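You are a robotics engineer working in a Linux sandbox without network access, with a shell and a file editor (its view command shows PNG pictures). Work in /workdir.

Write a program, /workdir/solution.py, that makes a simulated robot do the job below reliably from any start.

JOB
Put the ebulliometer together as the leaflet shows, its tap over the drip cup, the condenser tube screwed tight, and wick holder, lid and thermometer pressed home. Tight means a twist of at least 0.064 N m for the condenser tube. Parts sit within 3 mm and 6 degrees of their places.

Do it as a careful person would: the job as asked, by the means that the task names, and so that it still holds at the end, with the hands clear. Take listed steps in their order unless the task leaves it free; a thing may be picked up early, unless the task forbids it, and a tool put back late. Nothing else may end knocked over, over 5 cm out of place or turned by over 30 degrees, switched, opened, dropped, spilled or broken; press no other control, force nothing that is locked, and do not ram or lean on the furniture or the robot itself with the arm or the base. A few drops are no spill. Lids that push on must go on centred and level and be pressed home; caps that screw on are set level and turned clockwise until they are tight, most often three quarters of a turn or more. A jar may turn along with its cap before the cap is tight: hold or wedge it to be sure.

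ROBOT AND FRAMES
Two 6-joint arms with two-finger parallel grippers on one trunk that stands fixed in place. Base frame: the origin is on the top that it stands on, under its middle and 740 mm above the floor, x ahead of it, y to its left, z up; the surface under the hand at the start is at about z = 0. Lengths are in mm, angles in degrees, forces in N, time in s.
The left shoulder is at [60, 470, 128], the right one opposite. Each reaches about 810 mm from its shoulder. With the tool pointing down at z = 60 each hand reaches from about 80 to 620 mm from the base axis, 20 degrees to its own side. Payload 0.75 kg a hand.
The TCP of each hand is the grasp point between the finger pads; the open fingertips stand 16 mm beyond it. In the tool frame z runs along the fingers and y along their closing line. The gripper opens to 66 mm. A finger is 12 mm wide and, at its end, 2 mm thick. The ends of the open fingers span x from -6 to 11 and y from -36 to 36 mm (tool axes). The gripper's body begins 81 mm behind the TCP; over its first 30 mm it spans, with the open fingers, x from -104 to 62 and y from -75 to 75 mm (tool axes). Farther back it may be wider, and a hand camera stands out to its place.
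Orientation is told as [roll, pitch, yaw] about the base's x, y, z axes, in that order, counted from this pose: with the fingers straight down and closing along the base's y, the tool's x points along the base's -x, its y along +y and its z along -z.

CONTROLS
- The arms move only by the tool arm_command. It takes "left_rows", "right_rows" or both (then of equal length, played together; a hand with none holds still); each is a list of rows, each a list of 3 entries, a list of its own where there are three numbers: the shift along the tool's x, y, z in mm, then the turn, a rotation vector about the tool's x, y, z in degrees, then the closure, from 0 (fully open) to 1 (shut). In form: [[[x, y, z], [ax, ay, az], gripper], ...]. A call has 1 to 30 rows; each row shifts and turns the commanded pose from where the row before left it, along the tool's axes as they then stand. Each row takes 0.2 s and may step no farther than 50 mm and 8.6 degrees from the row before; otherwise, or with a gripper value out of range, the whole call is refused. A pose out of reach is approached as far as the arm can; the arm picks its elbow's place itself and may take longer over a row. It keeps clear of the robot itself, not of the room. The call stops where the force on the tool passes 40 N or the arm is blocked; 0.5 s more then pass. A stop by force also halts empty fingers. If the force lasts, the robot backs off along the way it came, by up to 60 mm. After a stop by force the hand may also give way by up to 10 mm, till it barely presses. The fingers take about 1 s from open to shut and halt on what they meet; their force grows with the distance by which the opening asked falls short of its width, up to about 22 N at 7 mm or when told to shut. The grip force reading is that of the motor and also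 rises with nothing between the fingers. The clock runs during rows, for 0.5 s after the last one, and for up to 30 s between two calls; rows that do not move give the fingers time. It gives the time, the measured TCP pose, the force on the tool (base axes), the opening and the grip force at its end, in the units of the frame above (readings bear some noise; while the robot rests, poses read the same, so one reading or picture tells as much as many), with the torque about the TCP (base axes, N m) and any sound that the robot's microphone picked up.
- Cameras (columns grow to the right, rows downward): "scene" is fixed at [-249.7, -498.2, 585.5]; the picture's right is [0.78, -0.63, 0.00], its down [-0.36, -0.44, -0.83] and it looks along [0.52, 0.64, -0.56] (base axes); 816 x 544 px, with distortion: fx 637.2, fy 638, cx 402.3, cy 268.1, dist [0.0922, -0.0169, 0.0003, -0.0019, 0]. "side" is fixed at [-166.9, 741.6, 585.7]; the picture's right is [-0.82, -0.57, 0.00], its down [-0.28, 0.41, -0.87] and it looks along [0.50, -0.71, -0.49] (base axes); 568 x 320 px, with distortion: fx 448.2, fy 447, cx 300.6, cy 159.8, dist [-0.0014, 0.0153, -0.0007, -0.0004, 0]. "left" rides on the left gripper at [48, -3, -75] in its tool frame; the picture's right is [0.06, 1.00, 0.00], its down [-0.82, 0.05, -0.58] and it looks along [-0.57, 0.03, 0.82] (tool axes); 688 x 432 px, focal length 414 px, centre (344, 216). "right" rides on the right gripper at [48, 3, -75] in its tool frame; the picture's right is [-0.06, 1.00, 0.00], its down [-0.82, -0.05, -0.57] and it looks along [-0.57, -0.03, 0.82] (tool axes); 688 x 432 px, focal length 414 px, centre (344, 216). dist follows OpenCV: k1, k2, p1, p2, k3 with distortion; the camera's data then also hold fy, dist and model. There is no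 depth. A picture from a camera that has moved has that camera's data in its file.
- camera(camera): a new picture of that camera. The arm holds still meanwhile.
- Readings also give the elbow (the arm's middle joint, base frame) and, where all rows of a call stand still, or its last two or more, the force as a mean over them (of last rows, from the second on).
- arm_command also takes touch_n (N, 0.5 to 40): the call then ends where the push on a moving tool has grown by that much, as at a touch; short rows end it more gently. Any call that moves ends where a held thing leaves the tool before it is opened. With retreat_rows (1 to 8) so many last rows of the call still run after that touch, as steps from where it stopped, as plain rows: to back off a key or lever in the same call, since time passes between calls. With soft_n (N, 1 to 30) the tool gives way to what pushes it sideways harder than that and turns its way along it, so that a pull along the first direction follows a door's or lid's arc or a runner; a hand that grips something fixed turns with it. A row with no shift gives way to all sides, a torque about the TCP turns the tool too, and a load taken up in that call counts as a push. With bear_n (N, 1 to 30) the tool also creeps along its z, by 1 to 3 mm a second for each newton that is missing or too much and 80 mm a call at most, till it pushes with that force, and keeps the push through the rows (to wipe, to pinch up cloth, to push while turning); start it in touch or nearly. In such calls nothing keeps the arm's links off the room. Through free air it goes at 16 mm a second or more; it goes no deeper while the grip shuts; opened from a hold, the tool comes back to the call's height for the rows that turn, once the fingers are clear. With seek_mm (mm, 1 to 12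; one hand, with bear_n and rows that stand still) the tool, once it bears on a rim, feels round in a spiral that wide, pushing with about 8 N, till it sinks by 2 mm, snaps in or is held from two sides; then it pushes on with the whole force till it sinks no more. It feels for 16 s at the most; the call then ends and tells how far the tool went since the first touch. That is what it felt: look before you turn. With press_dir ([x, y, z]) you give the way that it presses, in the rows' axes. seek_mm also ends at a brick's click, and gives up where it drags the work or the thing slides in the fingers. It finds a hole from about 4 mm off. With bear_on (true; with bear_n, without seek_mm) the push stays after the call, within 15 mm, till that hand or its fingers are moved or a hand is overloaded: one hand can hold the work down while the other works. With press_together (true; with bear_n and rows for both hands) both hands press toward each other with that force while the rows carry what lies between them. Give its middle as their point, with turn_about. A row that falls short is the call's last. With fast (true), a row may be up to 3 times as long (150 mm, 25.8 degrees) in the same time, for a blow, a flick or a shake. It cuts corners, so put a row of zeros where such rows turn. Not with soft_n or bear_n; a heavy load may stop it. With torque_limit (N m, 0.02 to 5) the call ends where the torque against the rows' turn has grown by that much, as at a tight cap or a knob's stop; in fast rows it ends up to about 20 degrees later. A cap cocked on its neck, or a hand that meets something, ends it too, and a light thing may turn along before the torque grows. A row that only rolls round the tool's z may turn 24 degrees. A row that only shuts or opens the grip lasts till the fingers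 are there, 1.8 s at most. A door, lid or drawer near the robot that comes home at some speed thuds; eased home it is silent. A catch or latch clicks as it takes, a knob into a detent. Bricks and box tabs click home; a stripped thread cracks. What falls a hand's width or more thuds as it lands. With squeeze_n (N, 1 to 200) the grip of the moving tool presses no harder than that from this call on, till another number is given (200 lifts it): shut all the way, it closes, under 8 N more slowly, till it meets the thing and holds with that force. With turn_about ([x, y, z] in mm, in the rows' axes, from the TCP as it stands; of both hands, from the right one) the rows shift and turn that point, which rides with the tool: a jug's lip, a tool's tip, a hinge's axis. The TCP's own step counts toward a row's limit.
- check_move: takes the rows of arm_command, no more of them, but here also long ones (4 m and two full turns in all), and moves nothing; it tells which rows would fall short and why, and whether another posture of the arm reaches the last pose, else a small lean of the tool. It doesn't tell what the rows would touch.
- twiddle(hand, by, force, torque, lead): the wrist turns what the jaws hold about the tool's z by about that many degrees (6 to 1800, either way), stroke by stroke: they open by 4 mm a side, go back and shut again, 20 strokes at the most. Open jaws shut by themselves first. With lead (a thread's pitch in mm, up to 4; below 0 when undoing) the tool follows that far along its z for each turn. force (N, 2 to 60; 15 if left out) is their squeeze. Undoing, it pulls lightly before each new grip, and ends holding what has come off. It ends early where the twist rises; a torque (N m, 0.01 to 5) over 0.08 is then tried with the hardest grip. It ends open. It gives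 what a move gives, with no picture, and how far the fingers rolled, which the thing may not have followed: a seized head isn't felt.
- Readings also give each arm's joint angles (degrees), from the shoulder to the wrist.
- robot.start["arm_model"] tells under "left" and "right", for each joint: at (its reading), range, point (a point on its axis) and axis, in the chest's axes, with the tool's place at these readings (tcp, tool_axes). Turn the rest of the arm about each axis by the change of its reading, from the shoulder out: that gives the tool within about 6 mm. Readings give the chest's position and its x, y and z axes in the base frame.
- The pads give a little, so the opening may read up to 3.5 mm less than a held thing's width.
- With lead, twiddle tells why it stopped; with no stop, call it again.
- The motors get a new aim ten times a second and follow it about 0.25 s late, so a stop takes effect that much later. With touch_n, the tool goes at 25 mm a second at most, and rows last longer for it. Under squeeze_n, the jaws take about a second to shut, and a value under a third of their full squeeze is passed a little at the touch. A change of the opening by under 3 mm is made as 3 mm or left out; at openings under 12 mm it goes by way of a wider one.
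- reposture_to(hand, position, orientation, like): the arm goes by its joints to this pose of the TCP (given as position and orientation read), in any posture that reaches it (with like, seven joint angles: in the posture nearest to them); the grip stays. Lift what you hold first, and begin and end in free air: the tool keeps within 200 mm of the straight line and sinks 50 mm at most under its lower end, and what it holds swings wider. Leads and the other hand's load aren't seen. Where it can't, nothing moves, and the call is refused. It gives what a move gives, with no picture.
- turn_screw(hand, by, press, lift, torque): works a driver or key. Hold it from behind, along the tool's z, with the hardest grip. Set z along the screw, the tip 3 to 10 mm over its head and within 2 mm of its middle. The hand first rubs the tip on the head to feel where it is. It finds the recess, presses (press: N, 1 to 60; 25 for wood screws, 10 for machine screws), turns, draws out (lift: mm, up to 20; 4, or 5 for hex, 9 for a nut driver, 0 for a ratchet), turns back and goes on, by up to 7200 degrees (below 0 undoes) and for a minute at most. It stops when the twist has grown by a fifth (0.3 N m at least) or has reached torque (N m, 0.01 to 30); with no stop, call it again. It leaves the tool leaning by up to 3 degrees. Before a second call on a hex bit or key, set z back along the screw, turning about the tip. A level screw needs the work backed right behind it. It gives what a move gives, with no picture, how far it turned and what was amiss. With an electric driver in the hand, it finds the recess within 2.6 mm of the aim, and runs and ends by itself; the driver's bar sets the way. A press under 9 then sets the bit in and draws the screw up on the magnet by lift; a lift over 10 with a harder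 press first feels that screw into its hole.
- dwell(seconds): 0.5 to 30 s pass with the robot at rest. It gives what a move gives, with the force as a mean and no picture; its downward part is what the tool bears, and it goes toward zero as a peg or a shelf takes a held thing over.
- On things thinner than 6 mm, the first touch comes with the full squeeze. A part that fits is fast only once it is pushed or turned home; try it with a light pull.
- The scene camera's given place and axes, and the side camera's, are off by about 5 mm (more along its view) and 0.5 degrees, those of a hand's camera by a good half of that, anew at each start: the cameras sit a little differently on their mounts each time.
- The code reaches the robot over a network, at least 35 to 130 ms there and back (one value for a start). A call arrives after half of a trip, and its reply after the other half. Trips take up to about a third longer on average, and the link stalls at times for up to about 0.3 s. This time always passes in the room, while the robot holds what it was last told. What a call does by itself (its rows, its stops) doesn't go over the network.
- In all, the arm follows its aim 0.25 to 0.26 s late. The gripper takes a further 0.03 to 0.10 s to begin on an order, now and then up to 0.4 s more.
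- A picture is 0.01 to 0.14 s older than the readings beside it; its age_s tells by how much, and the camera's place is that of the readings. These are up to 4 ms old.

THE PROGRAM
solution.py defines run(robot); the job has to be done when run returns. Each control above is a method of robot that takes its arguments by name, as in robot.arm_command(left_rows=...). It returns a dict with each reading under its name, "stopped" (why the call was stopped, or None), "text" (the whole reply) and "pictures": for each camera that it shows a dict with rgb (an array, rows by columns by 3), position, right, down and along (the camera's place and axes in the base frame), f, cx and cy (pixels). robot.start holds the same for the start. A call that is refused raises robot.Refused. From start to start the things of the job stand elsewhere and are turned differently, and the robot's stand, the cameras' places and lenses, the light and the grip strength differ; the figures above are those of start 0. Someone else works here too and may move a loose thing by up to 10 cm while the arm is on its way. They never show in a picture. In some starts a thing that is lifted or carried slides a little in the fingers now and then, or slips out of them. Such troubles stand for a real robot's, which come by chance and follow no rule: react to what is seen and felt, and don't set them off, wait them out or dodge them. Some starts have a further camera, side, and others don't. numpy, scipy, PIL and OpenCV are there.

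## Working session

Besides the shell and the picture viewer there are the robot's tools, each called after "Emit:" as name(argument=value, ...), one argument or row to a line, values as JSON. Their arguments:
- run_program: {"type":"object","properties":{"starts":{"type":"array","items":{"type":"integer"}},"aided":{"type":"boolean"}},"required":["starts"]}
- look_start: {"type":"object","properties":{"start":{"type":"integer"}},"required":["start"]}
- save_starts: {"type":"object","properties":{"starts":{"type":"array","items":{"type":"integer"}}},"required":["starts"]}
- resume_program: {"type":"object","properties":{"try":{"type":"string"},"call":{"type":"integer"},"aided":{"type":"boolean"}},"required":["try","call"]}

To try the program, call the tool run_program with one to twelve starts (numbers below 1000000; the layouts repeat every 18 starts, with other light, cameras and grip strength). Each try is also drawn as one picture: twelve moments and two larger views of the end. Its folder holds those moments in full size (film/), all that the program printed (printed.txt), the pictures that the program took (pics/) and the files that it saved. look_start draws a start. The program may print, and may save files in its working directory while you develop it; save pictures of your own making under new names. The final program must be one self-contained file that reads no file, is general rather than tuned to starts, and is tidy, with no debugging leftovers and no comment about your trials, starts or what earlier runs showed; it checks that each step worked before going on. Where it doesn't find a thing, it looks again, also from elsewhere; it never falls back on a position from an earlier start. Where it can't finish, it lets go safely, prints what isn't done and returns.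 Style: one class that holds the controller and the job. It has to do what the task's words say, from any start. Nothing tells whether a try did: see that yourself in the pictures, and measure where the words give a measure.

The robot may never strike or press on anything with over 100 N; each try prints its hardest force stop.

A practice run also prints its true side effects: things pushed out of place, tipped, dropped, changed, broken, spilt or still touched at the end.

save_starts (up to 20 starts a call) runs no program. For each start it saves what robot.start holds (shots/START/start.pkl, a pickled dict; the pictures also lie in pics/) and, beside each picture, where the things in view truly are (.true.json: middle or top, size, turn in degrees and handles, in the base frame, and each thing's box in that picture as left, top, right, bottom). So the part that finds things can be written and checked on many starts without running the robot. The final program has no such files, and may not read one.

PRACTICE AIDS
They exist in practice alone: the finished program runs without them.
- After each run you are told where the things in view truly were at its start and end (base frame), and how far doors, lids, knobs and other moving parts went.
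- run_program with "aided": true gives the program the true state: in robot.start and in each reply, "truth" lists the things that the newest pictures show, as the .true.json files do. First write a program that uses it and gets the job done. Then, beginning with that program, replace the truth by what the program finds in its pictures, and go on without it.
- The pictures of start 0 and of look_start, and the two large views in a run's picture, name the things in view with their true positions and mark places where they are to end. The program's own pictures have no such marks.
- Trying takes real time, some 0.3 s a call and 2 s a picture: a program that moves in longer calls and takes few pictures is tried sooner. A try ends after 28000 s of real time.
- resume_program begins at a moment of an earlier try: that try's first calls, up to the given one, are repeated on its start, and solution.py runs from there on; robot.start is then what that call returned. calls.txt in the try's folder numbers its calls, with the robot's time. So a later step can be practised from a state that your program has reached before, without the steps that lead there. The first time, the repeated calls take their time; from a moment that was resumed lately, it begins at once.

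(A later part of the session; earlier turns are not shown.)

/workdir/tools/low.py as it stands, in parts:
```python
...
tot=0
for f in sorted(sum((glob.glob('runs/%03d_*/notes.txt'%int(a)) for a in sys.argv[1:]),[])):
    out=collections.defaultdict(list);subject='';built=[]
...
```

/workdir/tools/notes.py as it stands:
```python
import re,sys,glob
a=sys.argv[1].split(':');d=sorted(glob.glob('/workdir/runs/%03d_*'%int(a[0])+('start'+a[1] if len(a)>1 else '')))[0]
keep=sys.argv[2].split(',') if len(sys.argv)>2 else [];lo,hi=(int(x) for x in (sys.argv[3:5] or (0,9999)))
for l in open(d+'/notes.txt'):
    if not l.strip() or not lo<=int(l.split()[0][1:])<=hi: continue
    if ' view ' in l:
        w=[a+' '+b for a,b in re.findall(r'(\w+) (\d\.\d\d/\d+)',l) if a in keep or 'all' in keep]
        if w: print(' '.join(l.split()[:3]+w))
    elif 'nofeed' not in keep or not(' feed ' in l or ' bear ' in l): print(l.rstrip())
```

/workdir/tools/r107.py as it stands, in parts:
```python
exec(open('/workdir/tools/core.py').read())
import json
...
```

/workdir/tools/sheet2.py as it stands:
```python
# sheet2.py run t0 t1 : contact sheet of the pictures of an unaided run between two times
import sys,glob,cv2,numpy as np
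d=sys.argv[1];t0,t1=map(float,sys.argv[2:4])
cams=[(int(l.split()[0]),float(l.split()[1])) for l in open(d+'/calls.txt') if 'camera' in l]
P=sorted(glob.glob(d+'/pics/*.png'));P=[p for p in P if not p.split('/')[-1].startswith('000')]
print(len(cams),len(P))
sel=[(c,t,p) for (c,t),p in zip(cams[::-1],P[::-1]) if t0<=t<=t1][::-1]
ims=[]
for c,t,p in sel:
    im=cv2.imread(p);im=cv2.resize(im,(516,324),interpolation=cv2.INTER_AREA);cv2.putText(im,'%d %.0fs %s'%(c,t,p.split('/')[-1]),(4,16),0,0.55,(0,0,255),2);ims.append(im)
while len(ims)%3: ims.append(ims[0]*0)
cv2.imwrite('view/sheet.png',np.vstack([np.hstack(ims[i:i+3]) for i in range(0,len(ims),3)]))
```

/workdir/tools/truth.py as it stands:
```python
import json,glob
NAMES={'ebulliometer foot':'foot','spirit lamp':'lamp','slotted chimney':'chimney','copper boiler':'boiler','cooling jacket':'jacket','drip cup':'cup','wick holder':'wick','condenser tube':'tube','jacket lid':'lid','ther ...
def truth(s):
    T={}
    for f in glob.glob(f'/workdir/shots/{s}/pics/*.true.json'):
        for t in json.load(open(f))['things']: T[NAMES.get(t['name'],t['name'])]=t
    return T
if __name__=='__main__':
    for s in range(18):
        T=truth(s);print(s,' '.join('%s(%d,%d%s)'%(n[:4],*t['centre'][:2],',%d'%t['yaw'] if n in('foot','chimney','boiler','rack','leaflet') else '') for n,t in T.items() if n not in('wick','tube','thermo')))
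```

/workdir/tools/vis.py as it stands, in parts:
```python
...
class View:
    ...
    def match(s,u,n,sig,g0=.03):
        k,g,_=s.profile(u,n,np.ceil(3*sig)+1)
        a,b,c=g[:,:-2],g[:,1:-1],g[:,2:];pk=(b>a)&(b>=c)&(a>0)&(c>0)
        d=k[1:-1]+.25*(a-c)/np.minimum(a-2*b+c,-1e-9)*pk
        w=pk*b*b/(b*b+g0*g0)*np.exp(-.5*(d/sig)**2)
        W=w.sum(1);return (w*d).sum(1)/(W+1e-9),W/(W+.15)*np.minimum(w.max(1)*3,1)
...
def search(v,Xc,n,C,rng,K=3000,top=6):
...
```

```bash
cd /workdir && nproc && cat > tools/jumps.py <<'E'
exec(open('/workdir/tools/core.py').read())
import re,collections
# doubts at decision points, and errors of the belief against the truth there
S=collections.defaultdict(list)
for d in sorted(glob.glob('runs/0*')):
    if not 17<=int(d[5:8])<=99 or not glob.glob(d+'/notes.txt'): continue
    for l in open(d+'/notes.txt'):
        m=re.match(r'#(\d+) \d+s (arrived|hover|fed|pressed|released) (\w+) w\[(.*?)\] a\[(.*?)\] sd ([\d.]+) T\[(.*?)\] tilt (\d+)',l)
        if m:
            w=np.array(m[4].split(),float);T=np.array(m[7].split(),float);S[m[2],m[3]].append((float(m[6]),norm(w-T),abs(w-T)[2],d[5:]+'#'+m[1]))
for k in sorted(S):
    v=S[k];sd=np.array([x[0] for x in v]);e=np.array([x[1] for x in v])
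    print('%-9s %-12s n%3d sd med %.2f p95 %.2f max %.2f | err med %.1f max %.1f |'%(*k,len(v),np.median(sd),np.percentile(sd,95),sd.max(),np.median(e),e.max()),' '.join('%s(%.1f,e%.1f,z%.1f)'%(x[3].replace('start',''),x[0],x[1],x[2]) for x in v if x[1]>3.8))
E
python3 tools/jumps.py
```

```text
2
arrived   boiler       n 65 sd med 0.86 p95 1.00 max 1.27 | err med 1.3 max 5.1 | 018_17#285(1.3,e5.1,z2.5) 021_59#268(0.9,e3.9,z2.6) 022_77#275(0.9,e5.0,z3.3)
arrived   chimney      n 67 sd med 0.67 p95 0.81 max 0.86 | err med 0.9 max 6.2 | 020_33#357(0.5,e6.2,z4.5)
arrived   cup          n 73 sd med 0.82 p95 1.09 max 1.29 | err med 1.0 max 2.6 | 
arrived   jacket       n 62 sd med 1.19 p95 1.29 max 1.45 | err med 1.0 max 2.5 | 
arrived   lamp         n 72 sd med 0.81 p95 0.95 max 1.13 | err med 0.9 max 2.9 | 
arrived   lid          n 61 sd med 1.00 p95 1.20 max 1.21 | err med 0.9 max 4.4 | 017_12#472(0.9,e4.4,z4.3)
arrived   thermometer  n 59 sd med 1.04 p95 1.16 max 1.22 | err med 1.7 max 5.7 | 018_23#540(0.9,e5.7,z0.7) 018_28#525(1.0,e3.9,z0.5) 021_56#568(1.1,e4.4,z0.6)
arrived   tube         n 64 sd med 1.02 p95 1.20 max 1.30 | err med 1.2 max 3.8 | 021_61#303(1.0,e3.8,z0.1)
arrived   wick         n 80 sd med 0.91 p95 1.34 max 1.56 | err med 0.8 max 54.5 | 017_10#226(1.0,e43.9,z43.5) 017_13#229(1.2,e43.0,z42.9) 017_13#364(1.4,e35.0,z34.9) 017_13#511(1.5,e43.2,z43.1) 017_13#652(1.3,e40.1,z39.7) 017_6#227(1.0,e42.6,z42.5) 017_6#383(1.4,e54.5,z54.3) 017_6#529(1.3,e42.1,z42.0) 017_6#663(1.6,e33.5,z33.4) 021_52#272(1.2,e46.3,z46.2)
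fed       boiler       n 65 sd med 0.90 p95 1.01 max 1.07 | err med 0.9 max 2.3 | 
fed       chimney      n 69 sd med 0.88 p95 1.03 max 1.10 | err med 0.8 max 3.4 | 
fed       cup          n 76 sd med 1.06 p95 2.21 max 2.55 | err med 1.1 max 10.5 | 017_12#141(1.6,e8.7,z8.6) 017_13#144(1.6,e9.8,z9.8) 017_5#136(1.1,e4.3,z4.1) 020_33#172(2.3,e6.3,z5.4) 020_39#192(1.9,e7.2,z7.0) 021_57#142(1.1,e6.5,z6.4) 021_58#145(1.3,e4.4,z4.3) 021_58#208(2.2,e10.5,z3.9) 022_65#131(2.1,e6.2,z6.0) 022_75#147(1.7,e8.3,z8.3) 022_76#143(1.8,e7.2,z6.4) 022_77#141(1.2,e5.3,z4.4) 023_79#159(1.2,e4.0,z3.3) 025_111#139(1.1,e5.8,z5.7)
fed       jacket       n 63 sd med 1.19 p95 1.38 max 2.61 | err med 1.0 max 3.0 | 
fed       lamp         n 72 sd med 1.00 p95 1.22 max 1.78 | err med 0.7 max 2.3 | 
fed       lid          n 61 sd med 1.08 p95 1.22 max 1.30 | err med 1.0 max 1.8 | 
fed       thermometer  n 60 sd med 1.44 p95 2.81 max 3.79 | err med 1.4 max 6.3 | 020_43#731(1.4,e5.0,z0.4) 020_47#675(3.8,e6.3,z2.8) 022_67#753(1.3,e4.6,z0.0)
fed       tube         n 64 sd med 1.13 p95 1.31 max 1.57 | err med 1.2 max 2.8 | 
fed       wick         n107 sd med 1.25 p95 2.20 max 3.75 | err med 1.0 max 14.4 | 017_10#281(2.0,e8.3,z7.9) 017_10#319(2.2,e13.6,z13.4) 017_10#354(2.0,e14.4,z14.1) 017_13#348(2.0,e7.4,z7.1) 017_6#288(1.6,e10.2,z7.9) 017_6#323(2.3,e5.9,z2.5) 017_6#358(3.8,e9.3,z9.0) 017_6#478(1.5,e10.3,z8.8) 017_6#648(2.2,e9.0,z8.3) 017_6#756(2.4,e3.8,z0.7) 017_6#787(2.2,e9.9,z9.2)
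hover     boiler       n 65 sd med 0.54 p95 0.57 max 0.58 | err med 1.0 max 3.5 | 
hover     chimney      n 69 sd med 0.48 p95 0.54 max 0.57 | err med 1.0 max 2.6 | 
hover     cup          n 76 sd med 0.58 p95 0.91 max 2.09 | err med 0.9 max 5.5 | 018_21#129(1.7,e5.5,z4.1)
hover     jacket       n 63 sd med 0.81 p95 0.94 max 1.56 | err med 0.7 max 1.7 | 
hover     lamp         n 72 sd med 0.57 p95 0.61 max 0.82 | err med 0.8 max 1.6 | 
hover     lid          n 61 sd med 0.73 p95 0.87 max 0.95 | err med 0.7 max 1.6 | 
hover     thermometer  n 60 sd med 0.57 p95 0.59 max 0.61 | err med 0.9 max 2.4 | 
hover     tube         n 64 sd med 0.59 p95 0.80 max 0.84 | err med 0.9 max 2.4 | 
hover     wick         n107 sd med 0.74 p95 2.86 max 3.47 | err med 1.0 max 30.6 | 017_10#238(0.9,e21.2,z21.0) 017_10#269(1.4,e25.3,z24.6) 017_10#303(1.6,e28.1,z28.0) 017_10#340(3.5,e25.2,z25.1) 017_13#240(1.3,e21.4,z21.4) 017_13#271(2.9,e20.6,z20.6) 017_13#306(1.1,e24.0,z23.8) 017_13#339(1.4,e25.0,z24.9) 017_13#375(1.5,e21.4,z21.3) 017_13#408(1.2,e24.7,z24.5) 017_13#443(2.6,e24.1,z24.1) 017_13#476(2.8,e24.5,z24.5) 017_13#521(1.6,e21.9,z21.9) 017_13#552(1.7,e22.9,z22.6) 017_13#585(1.4,e23.6,z23.6) 017_13#618(1.7,e23.1,z23.0) 017_13#662(1.5,e18.3,z18.3) 017_13#694(3.0,e23.3,z23.3) 017_13#726(2.8,e24.3,z24.1) 017_13#760(2.9,e25.2,z25.1) 017_6#240(0.8,e20.1,z20.1) 017_6#273(2.9,e23.6,z23.4) 017_6#309(1.7,e30.4,z29.0) 017_6#344(3.5,e27.4,z27.3) 017_6#393(1.2,e23.4,z23.4) 017_6#429(2.0,e30.6,z30.2) 017_6#467(1.6,e28.4,z27.9) 017_6#492(1.2,e26.9,z26.2) 017_6#539(1.3,e22.6,z22.6) 017_6#569(1.3,e24.6,z24.5) 017_6#604(2.0,e25.1,z25.1) 017_6#637(1.7,e30.2,z30.2) 017_6#673(1.5,e23.1,z23.1) 017_6#708(1.8,e28.9,z28.8) 017_6#743(2.0,e26.1,z26.1) 017_6#778(1.7,e27.1,z27.0) 021_52#283(1.2,e26.2,z26.2)
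pressed   lid          n 57 sd med 1.16 p95 1.30 max 1.39 | err med 0.7 max 1.8 | 
pressed   thermometer  n 56 sd med 1.60 p95 2.39 max 5.22 | err med 2.2 max 5.9 | 017_11#546(1.4,e5.1,z0.2) 017_7#549(1.5,e3.9,z0.3) 018_16#584(1.5,e4.0,z0.5) 020_43#735(1.5,e4.6,z0.5) 021_52#685(1.5,e5.0,z0.5) 021_54#553(1.4,e4.5,z0.1) 022_69#698(1.8,e4.2,z0.9) 022_77#572(3.4,e4.3,z0.4) 023_87#589(2.1,e4.9,z1.4) 025_104#542(1.4,e5.9,z0.4)
pressed   wick         n 99 sd med 1.40 p95 2.52 max 4.01 | err med 1.4 max 22.2 | 017_10#257(1.8,e16.0,z15.6) 017_10#289(2.5,e16.6,z16.4) 017_10#327(2.6,e15.9,z15.7) 017_10#362(2.5,e22.2,z22.1) 017_6#259(1.8,e17.2,z16.3) 017_6#296(2.1,e17.2,z17.2) 017_6#331(2.7,e6.5,z3.4) 017_6#366(4.0,e14.1,z13.8) 017_6#729(1.9,e4.2,z0.1) 017_6#764(1.8,e3.9,z0.9) 021_52#207(1.3,e11.1,z11.1) 021_52#304(2.0,e15.3,z15.0) 023_81#209(1.8,e9.5,z9.5) 023_89#192(1.3,e4.0,z1.0)
released  boiler       n 67 sd med 0.55 p95 0.71 max 0.78 | err med 0.8 max 1.8 | 
released  chimney      n 67 sd med 0.52 p95 0.62 max 0.69 | err med 0.8 max 2.0 | 
released  cup          n 77 sd med 0.74 p95 1.01 max 1.14 | err med 0.7 max 3.0 | 
released  jacket       n 63 sd med 0.78 p95 0.88 max 0.93 | err med 0.7 max 1.2 | 
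released  lamp         n 72 sd med 0.72 p95 0.78 max 0.81 | err med 0.6 max 1.2 | 
released  lid          n 61 sd med 0.75 p95 0.85 max 0.95 | err med 0.3 max 0.7 | 
released  thermometer  n 59 sd med 0.62 p95 0.75 max 0.79 | err med 1.0 max 2.0 | 
released  tube         n 67 sd med 0.69 p95 0.80 max 0.88 | err med 1.1 max 2.1 | 
released  wick         n 71 sd med 0.78 p95 0.98 max 2.16 | err med 0.3 max 3.1 | 
```

```bash
cd /workdir && python3 tools/notes.py 21:52 wick,lamp 196 214; echo; python3 tools/notes.py 23:81 wick,lamp 195 216; echo; python3 tools/notes.py 20:47 ther,boil 660 690 | grep -v " feed "; python3 - <<'E'
import glob,re,collections
C=collections.Counter()
for d in sorted(glob.glob('runs/0*')):
    if not 18<=int(d[5:8]) or not glob.glob(d+'/notes.txt'): continue
    sn=False;f=None;zs=[]
    for l in open(d+'/notes.txt'):
        if ' hover ' in l: sn=False;f=None;zs=[]
        m=re.search(r'bear (\w+) w\[(.*?)\].* x ([\d.]+)',l)
        if m and float(m[3])>=12:
            if sn=='next': sn=True;f=float(m[3])
            if not sn: zs.append(float(m[2].split()[2]))
        if 'HEARD' in l and 'snap' in l: sn='next'
        m=re.search(r's pressed (\w+)',l)
        if m:
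            C[m[1],f]+=1
            if not sn or (zs and min(zs)<-1.5): print(d,l.strip(),zs)
print(sorted(C.items(),key=str))
E
```

```text
#196 550s feed wick w[ 0.5 -0.4 13.1] a[ 0.  -0.2  0. ] sd 0.71 x 3.4  F[0.5 0.7 2.9] gap 17.6
#197 551s feed wick w[-0.3 -1.2  9.3] a[-0.2 -0.   0. ] sd 0.71 x 2.6  F[-2.2 -3.7  1.8] gap 17.6
#198 552s feed wick w[-0.5 -0.8  7.7] a[-0.1  0.1  0. ] sd 0.71 x 4.0  F[-1.3 -4.9  4.6] gap 17.6
#199 553s feed wick w[-0.3  0.4  5.1] a[-0.   0.2  0. ] sd 0.71 x 4.4  F[-2.8 -4.9  4.4] gap 17.6
#200 554s feed wick w[0.  1.8 4.9] a[ 0.3 -0.   0. ] sd 0.71 x 7.2  F[ 0.  -3.4 10.8] gap 17.6
#201 555s bear wick w[-0.1  1.6  4.4] a[ 0.4 -0.1  0. ] sd 0.71 x 8.0  F[2.  0.8 8.8] gap 17.6
#202 view l lamp 0.52/110 wick 0.45/35
#202 556s fed wick w[-0.2  0.1  4.4] a[ 0.4 -0.1  0. ] sd 1.68 T[0. 0. 5.] tilt 1 yaw 9 F[2.  0.8 8.8] gap 17.6
#203 558s bear wick w[-0.1  0.4  4.4] a[ 0.4 -0.2  0. ] sd 1.68 x 12.0  F[-0.3 -0.6  9.3] gap 17.6
#204 STOP None HEARD snap
#204 560s bear wick w[ 0.1 -1.  -0.6] a[-0.1 -0.   0. ] sd 1.69 x 16.0  F[ 0.1  0.9 12.5] gap 17.6
#205 561s bear wick w[ 0.1 -1.  -1.2] a[-0.2 -0.1  0. ] sd 1.69 x 20.0  F[-1.2  2.1 16.5] gap 17.6
#206 563s bear wick w[ 0.4 -2.2 -7.8] a[-0.7  0.1  0. ] sd 1.69 x 24.0  F[-0.3  0.7 18. ] gap 17.6
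#207 view l lamp 0.58/84 wick 0.54/23
#207 565s pressed wick w[ -0.4  -0.3 -11.1] a[2.3 0.9 0. ] sd 1.34 T[0. 0. 0.] tilt 0 yaw 10 F[-0.3  0.7 18. ] gap 17.6
#208 567s bear wick w[ -0.6  -0.5 -11. ] a[2.4 1.  0. ] sd 1.34 x 2.0  F[1.9 1.4 4.8] gap 17.6
#209 569s bear wick w[  0.1  -0.3 -10.3] a[2.3 1.1 0. ] sd 1.34 x 0.0  F[-4.2 -4.7 -1.6] gap 17.6
#213 view l lamp 0.58/99 wick 0.36/53

#195 1025s feed wick w[-0.7 -0.6 11.4] a[-0.2 -0.3  0. ] sd 0.71 x 4.0  F[ 1.  -2.1  2.9] gap 17.6
#196 1026s feed wick w[-1.2  0.4 10.1] a[-0.3  0.1  0. ] sd 0.71 x 5.7  F[ 0.6 -2.2  3.5] gap 17.6
#197 1027s feed wick w[-1.1  0.1  7.7] a[-0.2  0.2  0. ] sd 0.71 x 6.3  F[-3.   6.4  3.4] gap 17.6
#198 1028s feed wick w[-1.   0.2  7. ] a[0.  0.1 0. ] sd 0.71 x 8.6  F[-1.6  4.2  5.3] gap 17.6
#199 1029s bear wick w[-1.3  0.2  4.8] a[ 0.2 -0.   0. ] sd 0.71 x 8.0  F[ 1.3 -3.8  7.9] gap 17.6
#200 STOP None HEARD snap
#200 1030s feed wick w[-1.2  0.1  0.2] a[0.4 0.2 0. ] sd 0.71 x 0.0  F[ 1.9 -4.   8.1] gap 17.6
#201 1032s feed wick w[-1.2 -0.1 -0.3] a[0.4 0.2 0. ] sd 0.71 x 2.5  F[ 0.9 -0.9 13.8] gap 17.6
#202 1033s feed wick w[-1.4 -0.3 -0.8] a[0.2 0.2 0. ] sd 0.71 x 5.0  F[ 1.2  0.2 16.3] gap 17.6
#203 1035s bear wick w[-1.4 -0.5 -0.9] a[-0.1  0.3  0. ] sd 0.71 x 8.0  F[-2.8  2.8  8.6] gap 17.6
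#204 view r lamp 0.66/93 wick 0.59/20
#204 1036s fed wick w[-0.8  0.1 -0.3] a[0.6 0.3 0. ] sd 1.18 T[0. 0. 0.] tilt 0 yaw -111 F[-2.8  2.8  8.6] gap 17.6
#205 1038s bear wick w[-0.9 -0.  -0.3] a[0.5 0.3 0. ] sd 1.18 x 12.0  F[ 2.7 -4.6 12.5] gap 17.6
#206 1040s bear wick w[-0.9  0.1 -0.4] a[0.5 0.2 0. ] sd 1.18 x 16.0  F[ 0.3  0.5 15.2] gap 17.6
#207 1042s bear wick w[-0.8 -0.  -1.5] a[0.7 0.3 0. ] sd 1.18 x 20.0  F[-0.1 -1.2 17.6] gap 17.6
#208 1044s bear wick w[-0.1  1.9 -9.6] a[1.3 0.7 0. ] sd 1.18 x 24.0  F[ 2.3 -6.6 15.7] gap 17.9
#209 view r lamp 0.62/77
#209 1045s pressed wick w[-0.1  1.7 -9.5] a[1.2 0.7 0. ] sd 1.83 T[0. 1. 0.] tilt 1 yaw -111 F[ 2.3 -6.6 15.7] gap 17.9
#210 1047s bear wick w[  0.8   2.  -10.7] a[1.2 0.9 0. ] sd 1.83 x 2.0  F[-3.7  6.9  1.9] gap 17.6
#211 1049s bear wick w[ -0.1   1.5 -10.6] a[1.  0.8 0. ] sd 1.83 x 0.0  F[ 4.9 -4.6  3.5] gap 17.6
#215 view r lamp 0.64/97 wick 0.62/87
#215 1056s released wick w[-0.  0. -0.] a[ 0.1 -0.3  0. ] sd 0.51 T[0. 0. 0.] tilt 0 yaw -111
#215 CHECKPOINT ['foot', 'lamp', 'cup', 'wick']
#215 1056s plan chimney left lean -15 price 5.6 way [  0.   0. -55.]

#660 view l boil 0.78/229 ther 0.70/110
#660 1409s arrived thermometer w[-33.2  -1.2  35.3] a[-0.2  0.1  0. ] sd 0.85 T[-32.9  -2.   36.4] tilt 0 yaw 105 F[-1.2 -6.1 -2.8] gap 5.3
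#662 view l boil 0.76/230 ther 0.77/109
#665 view l boil 0.78/186 ther 0.62/86
#667 view l boil 0.76/209 ther 0.63/80
#667 1429s hover thermometer w[ 1.9 -0.  29.5] a[ 0.1 -0.2  0. ] sd 0.58 T[ 2.1 -0.  30.4] tilt 0 yaw 105 F[-1.8 -4.6 -1.5] gap 5.3
#674 1439s bear thermometer w[-6.3  4.4 12.6] a[-0.4  0.7  0. ] sd 0.58 x 8.0  F[ 0.4 -2.6  2. ] gap 5.3
#675 view l boil 0.33/196 ther 0.34/109
#675 1440s fed thermometer w[-6.   4.8 12.6] a[-0.4  0.7  0. ] sd 3.79 T[-1.9  1.  15.4] tilt 0 yaw 106 F[ 0.4 -2.6  2. ] gap 5.3
#676 1443s bear thermometer w[-7.3  3.7  6.8] a[-0.3 -0.3  0. ] sd 3.79 x 12.0  F[ 1.6  2.7 10.5] gap 5.3
#677 1445s bear thermometer w[-5.9  2.7  5.5] a[-0.1 -0.4  0. ] sd 3.79 x 16.0  F[ 0.9  4.  15. ] gap 5.3
#678 1447s bear thermometer w[-6.4  2.2  4.2] a[ 0.2 -0.4  0. ] sd 3.79 x 20.0  F[ 0.6 -0.8 16.7] gap 5.3
#679 STOP None HEARD snap
#679 1451s bear thermometer w[-6.8  1.3 -0.7] a[ 0.6 -0.8  0. ] sd 3.79 x 24.0  F[ 0.4 -5.  20. ] gap 5.4
#680 view l boil 0.70/190 ther 0.58/79
#680 1452s pressed thermometer w[-0.5  0.2 -0.6] a[0.9 1.2 0. ] sd 1.83 T[-2.9  1.   0.4] tilt 2 yaw 104 F[ 0.4 -5.  20. ] gap 5.4
#681 1455s bear thermometer w[ 2.9 -1.6 -0.5] a[0.6 1.2 0. ] sd 1.83 x 2.0  F[-0.4  2.   4.4] gap 5.3
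#682 1458s bear thermometer w[ 2.4 -1.4 -0.8] a[1.  1.4 0. ] sd 1.83 x 0.0  F[-0.9 -0.7  0.7] gap 5.3
#686 view l boil 0.71/183 ther 0.58/81
#689 view l boil 0.71/221 ther 0.71/101
#689 1469s released thermometer w[ 0.1 -0.   0.2] a[0.3 0.7 0. ] sd 0.68 T[-0.9 -0.   0.4] tilt 1 yaw 103
#689 CHECKPOINT ['foot', 'lamp', 'cup', 'wick', 'chimney', 'boiler', 'tube', 'jacket', 'lid', 'thermometer']
runs/021_start52 #304 774s pressed wick w[  0.2   3.2 -15. ] a[ 2.2 -1.3  0. ] sd 1.96 T[0. 0. 0.] tilt 1 yaw 10 F[ 0.9 -2.  36.7] gap 16.7 [-0.6, -0.6, -2.6, -8.4, -11.9, -14.9, -15.0]
[(('lid', 12.0), 13), (('lid', 16.0), 33), (('lid', 20.0), 2), (('thermometer', 16.0), 15), (('thermometer', 20.0), 32), (('thermometer', 24.0), 1), (('wick', 12.0), 31), (('wick', 16.0), 20), (('wick', 20.0), 3), (('wick', None), 1)]
```

View /workdir/runs/024_start104/film.png

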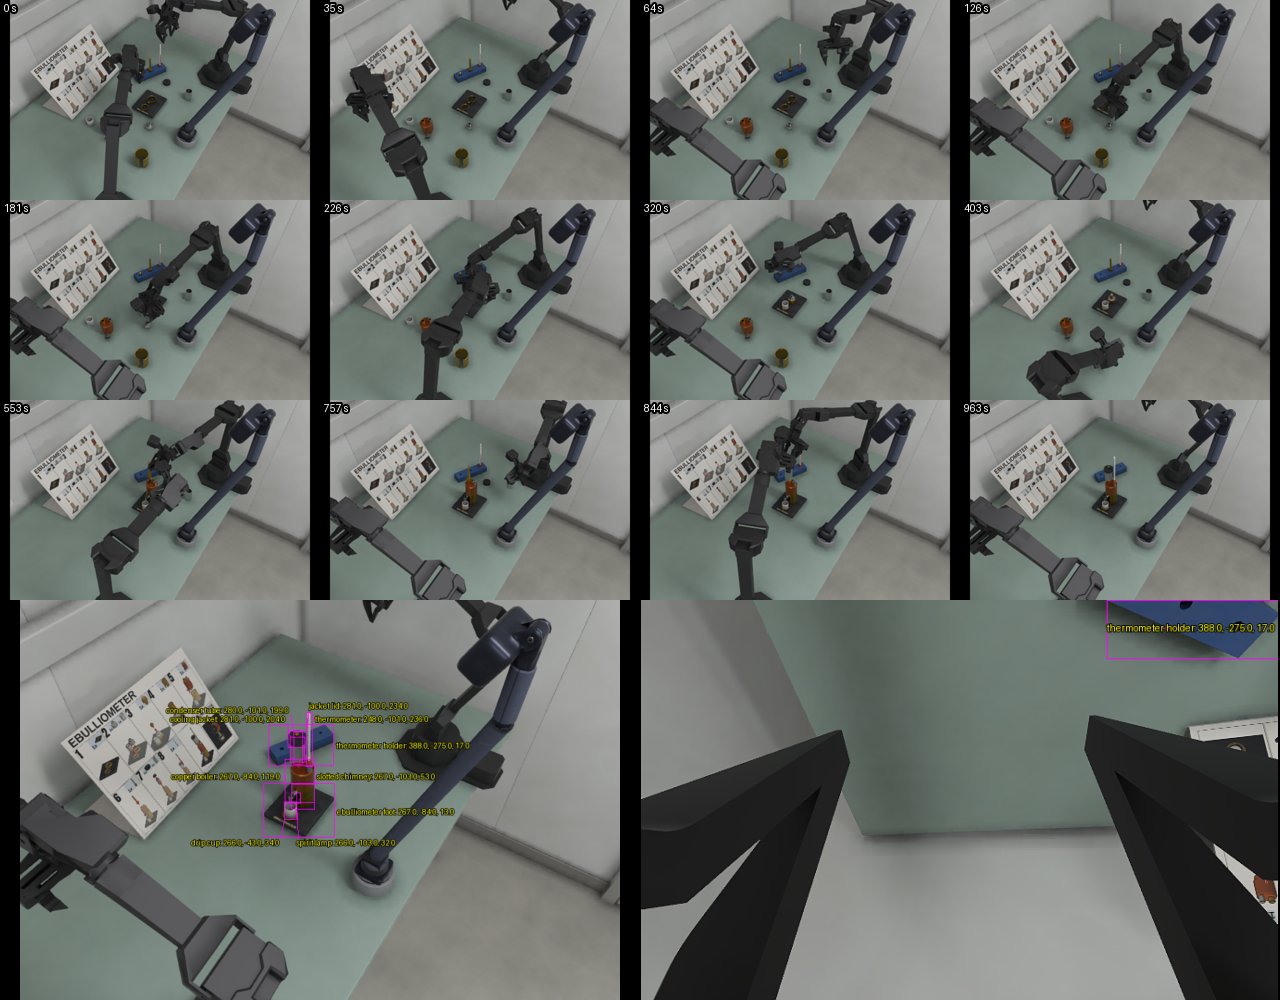

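View /workdir/runs/024_start111/film.png

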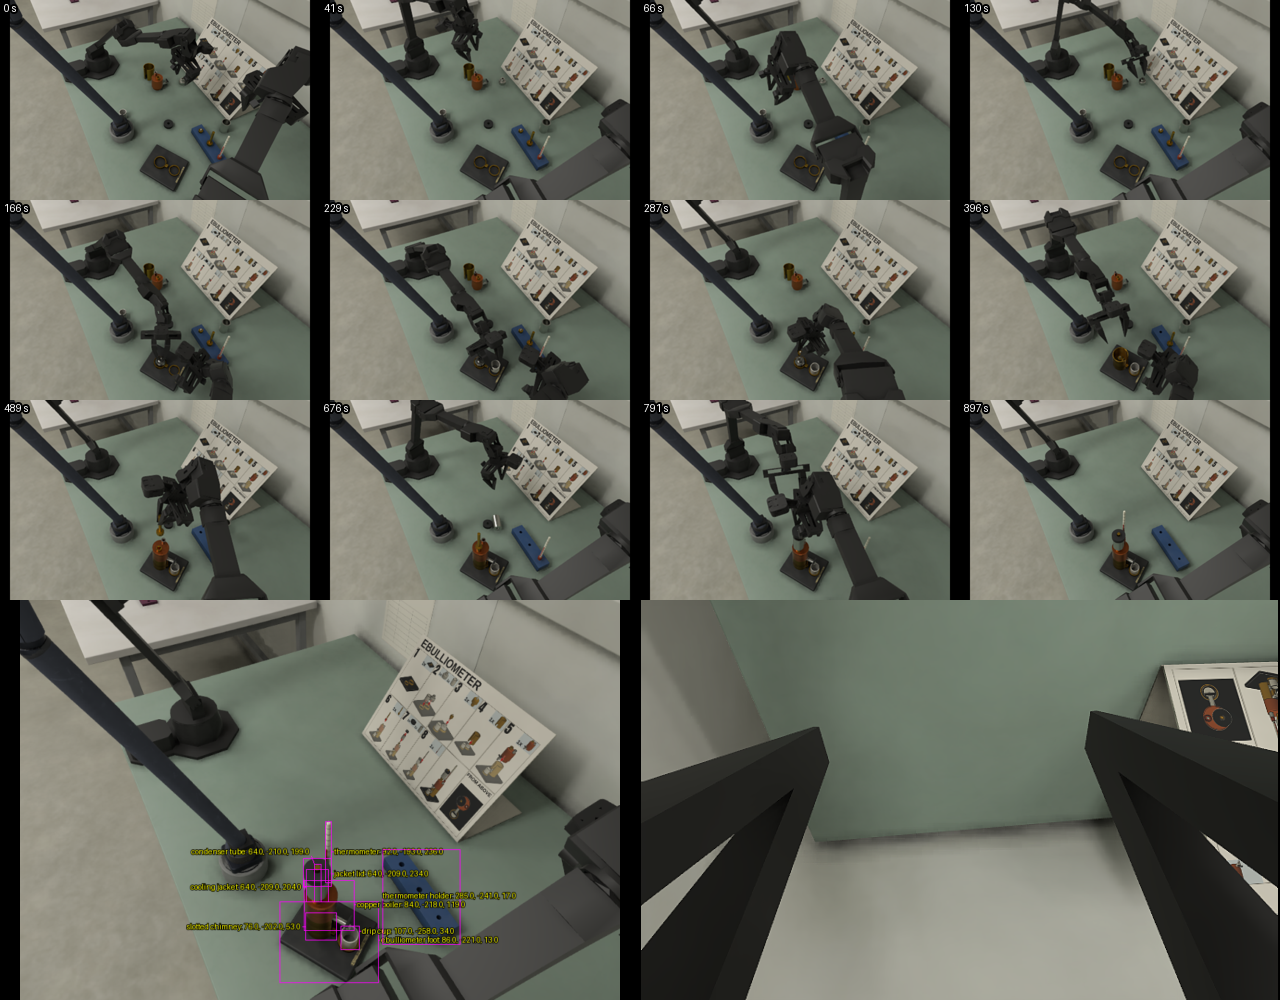

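```bash
cd /workdir && awk '$2>640 && $2<790 && /camera/ {printf "%s:%s ",$1,$2}' runs/024_start104/calls.txt; python3 tools/sheet2.py runs/024_start104 690 745; python3 tools/notes.py 25:104 jack,tube 400 440 | grep -v " feed "
```

```text
408:652.3 418:666.4 420:668.3 422:669.8 424:671.1 426:672.4 430:677.3 433:682.3 437:691.9 442:695.9 448:706.3 451:712.1 453:713.8 455:715.4 457:717.0 458:717.3 462:724.3 482:747.2 487:751.5 494:763.0 496:767.3 498:770.4 500:771.9 502:773.3 504:775.5 506:777.7 508:779.4 163 163
#401 view r jack 0.57/105
#409 view r jack 0.58/80
#412 view l tube 0.61/129 jack 0.57/90
#412 622s arrived jacket w[  7.    3.9 101.9] a[-0.2 -0.1  0. ] sd 1.24 T[  6.    4.  101.7] tilt 0 yaw -151 F[4.9 5.4 2.7] gap 34.8
#414 view l tube 0.62/104 jack 0.46/92
#418 view l tube 0.69/129 jack 0.82/114
#422 view l tube 0.57/130 jack 0.84/86
#424 view l tube 0.56/129 jack 0.88/69
#426 view l tube 0.62/130 jack 0.52/106
#426 639s hover jacket w[-2.3  0.4 89.4] a[-0.4  0.2  0. ] sd 0.81 T[-2.   0.  88.7] tilt 0 yaw -150 F[2.1 3.3 0.7] gap 34.8
```

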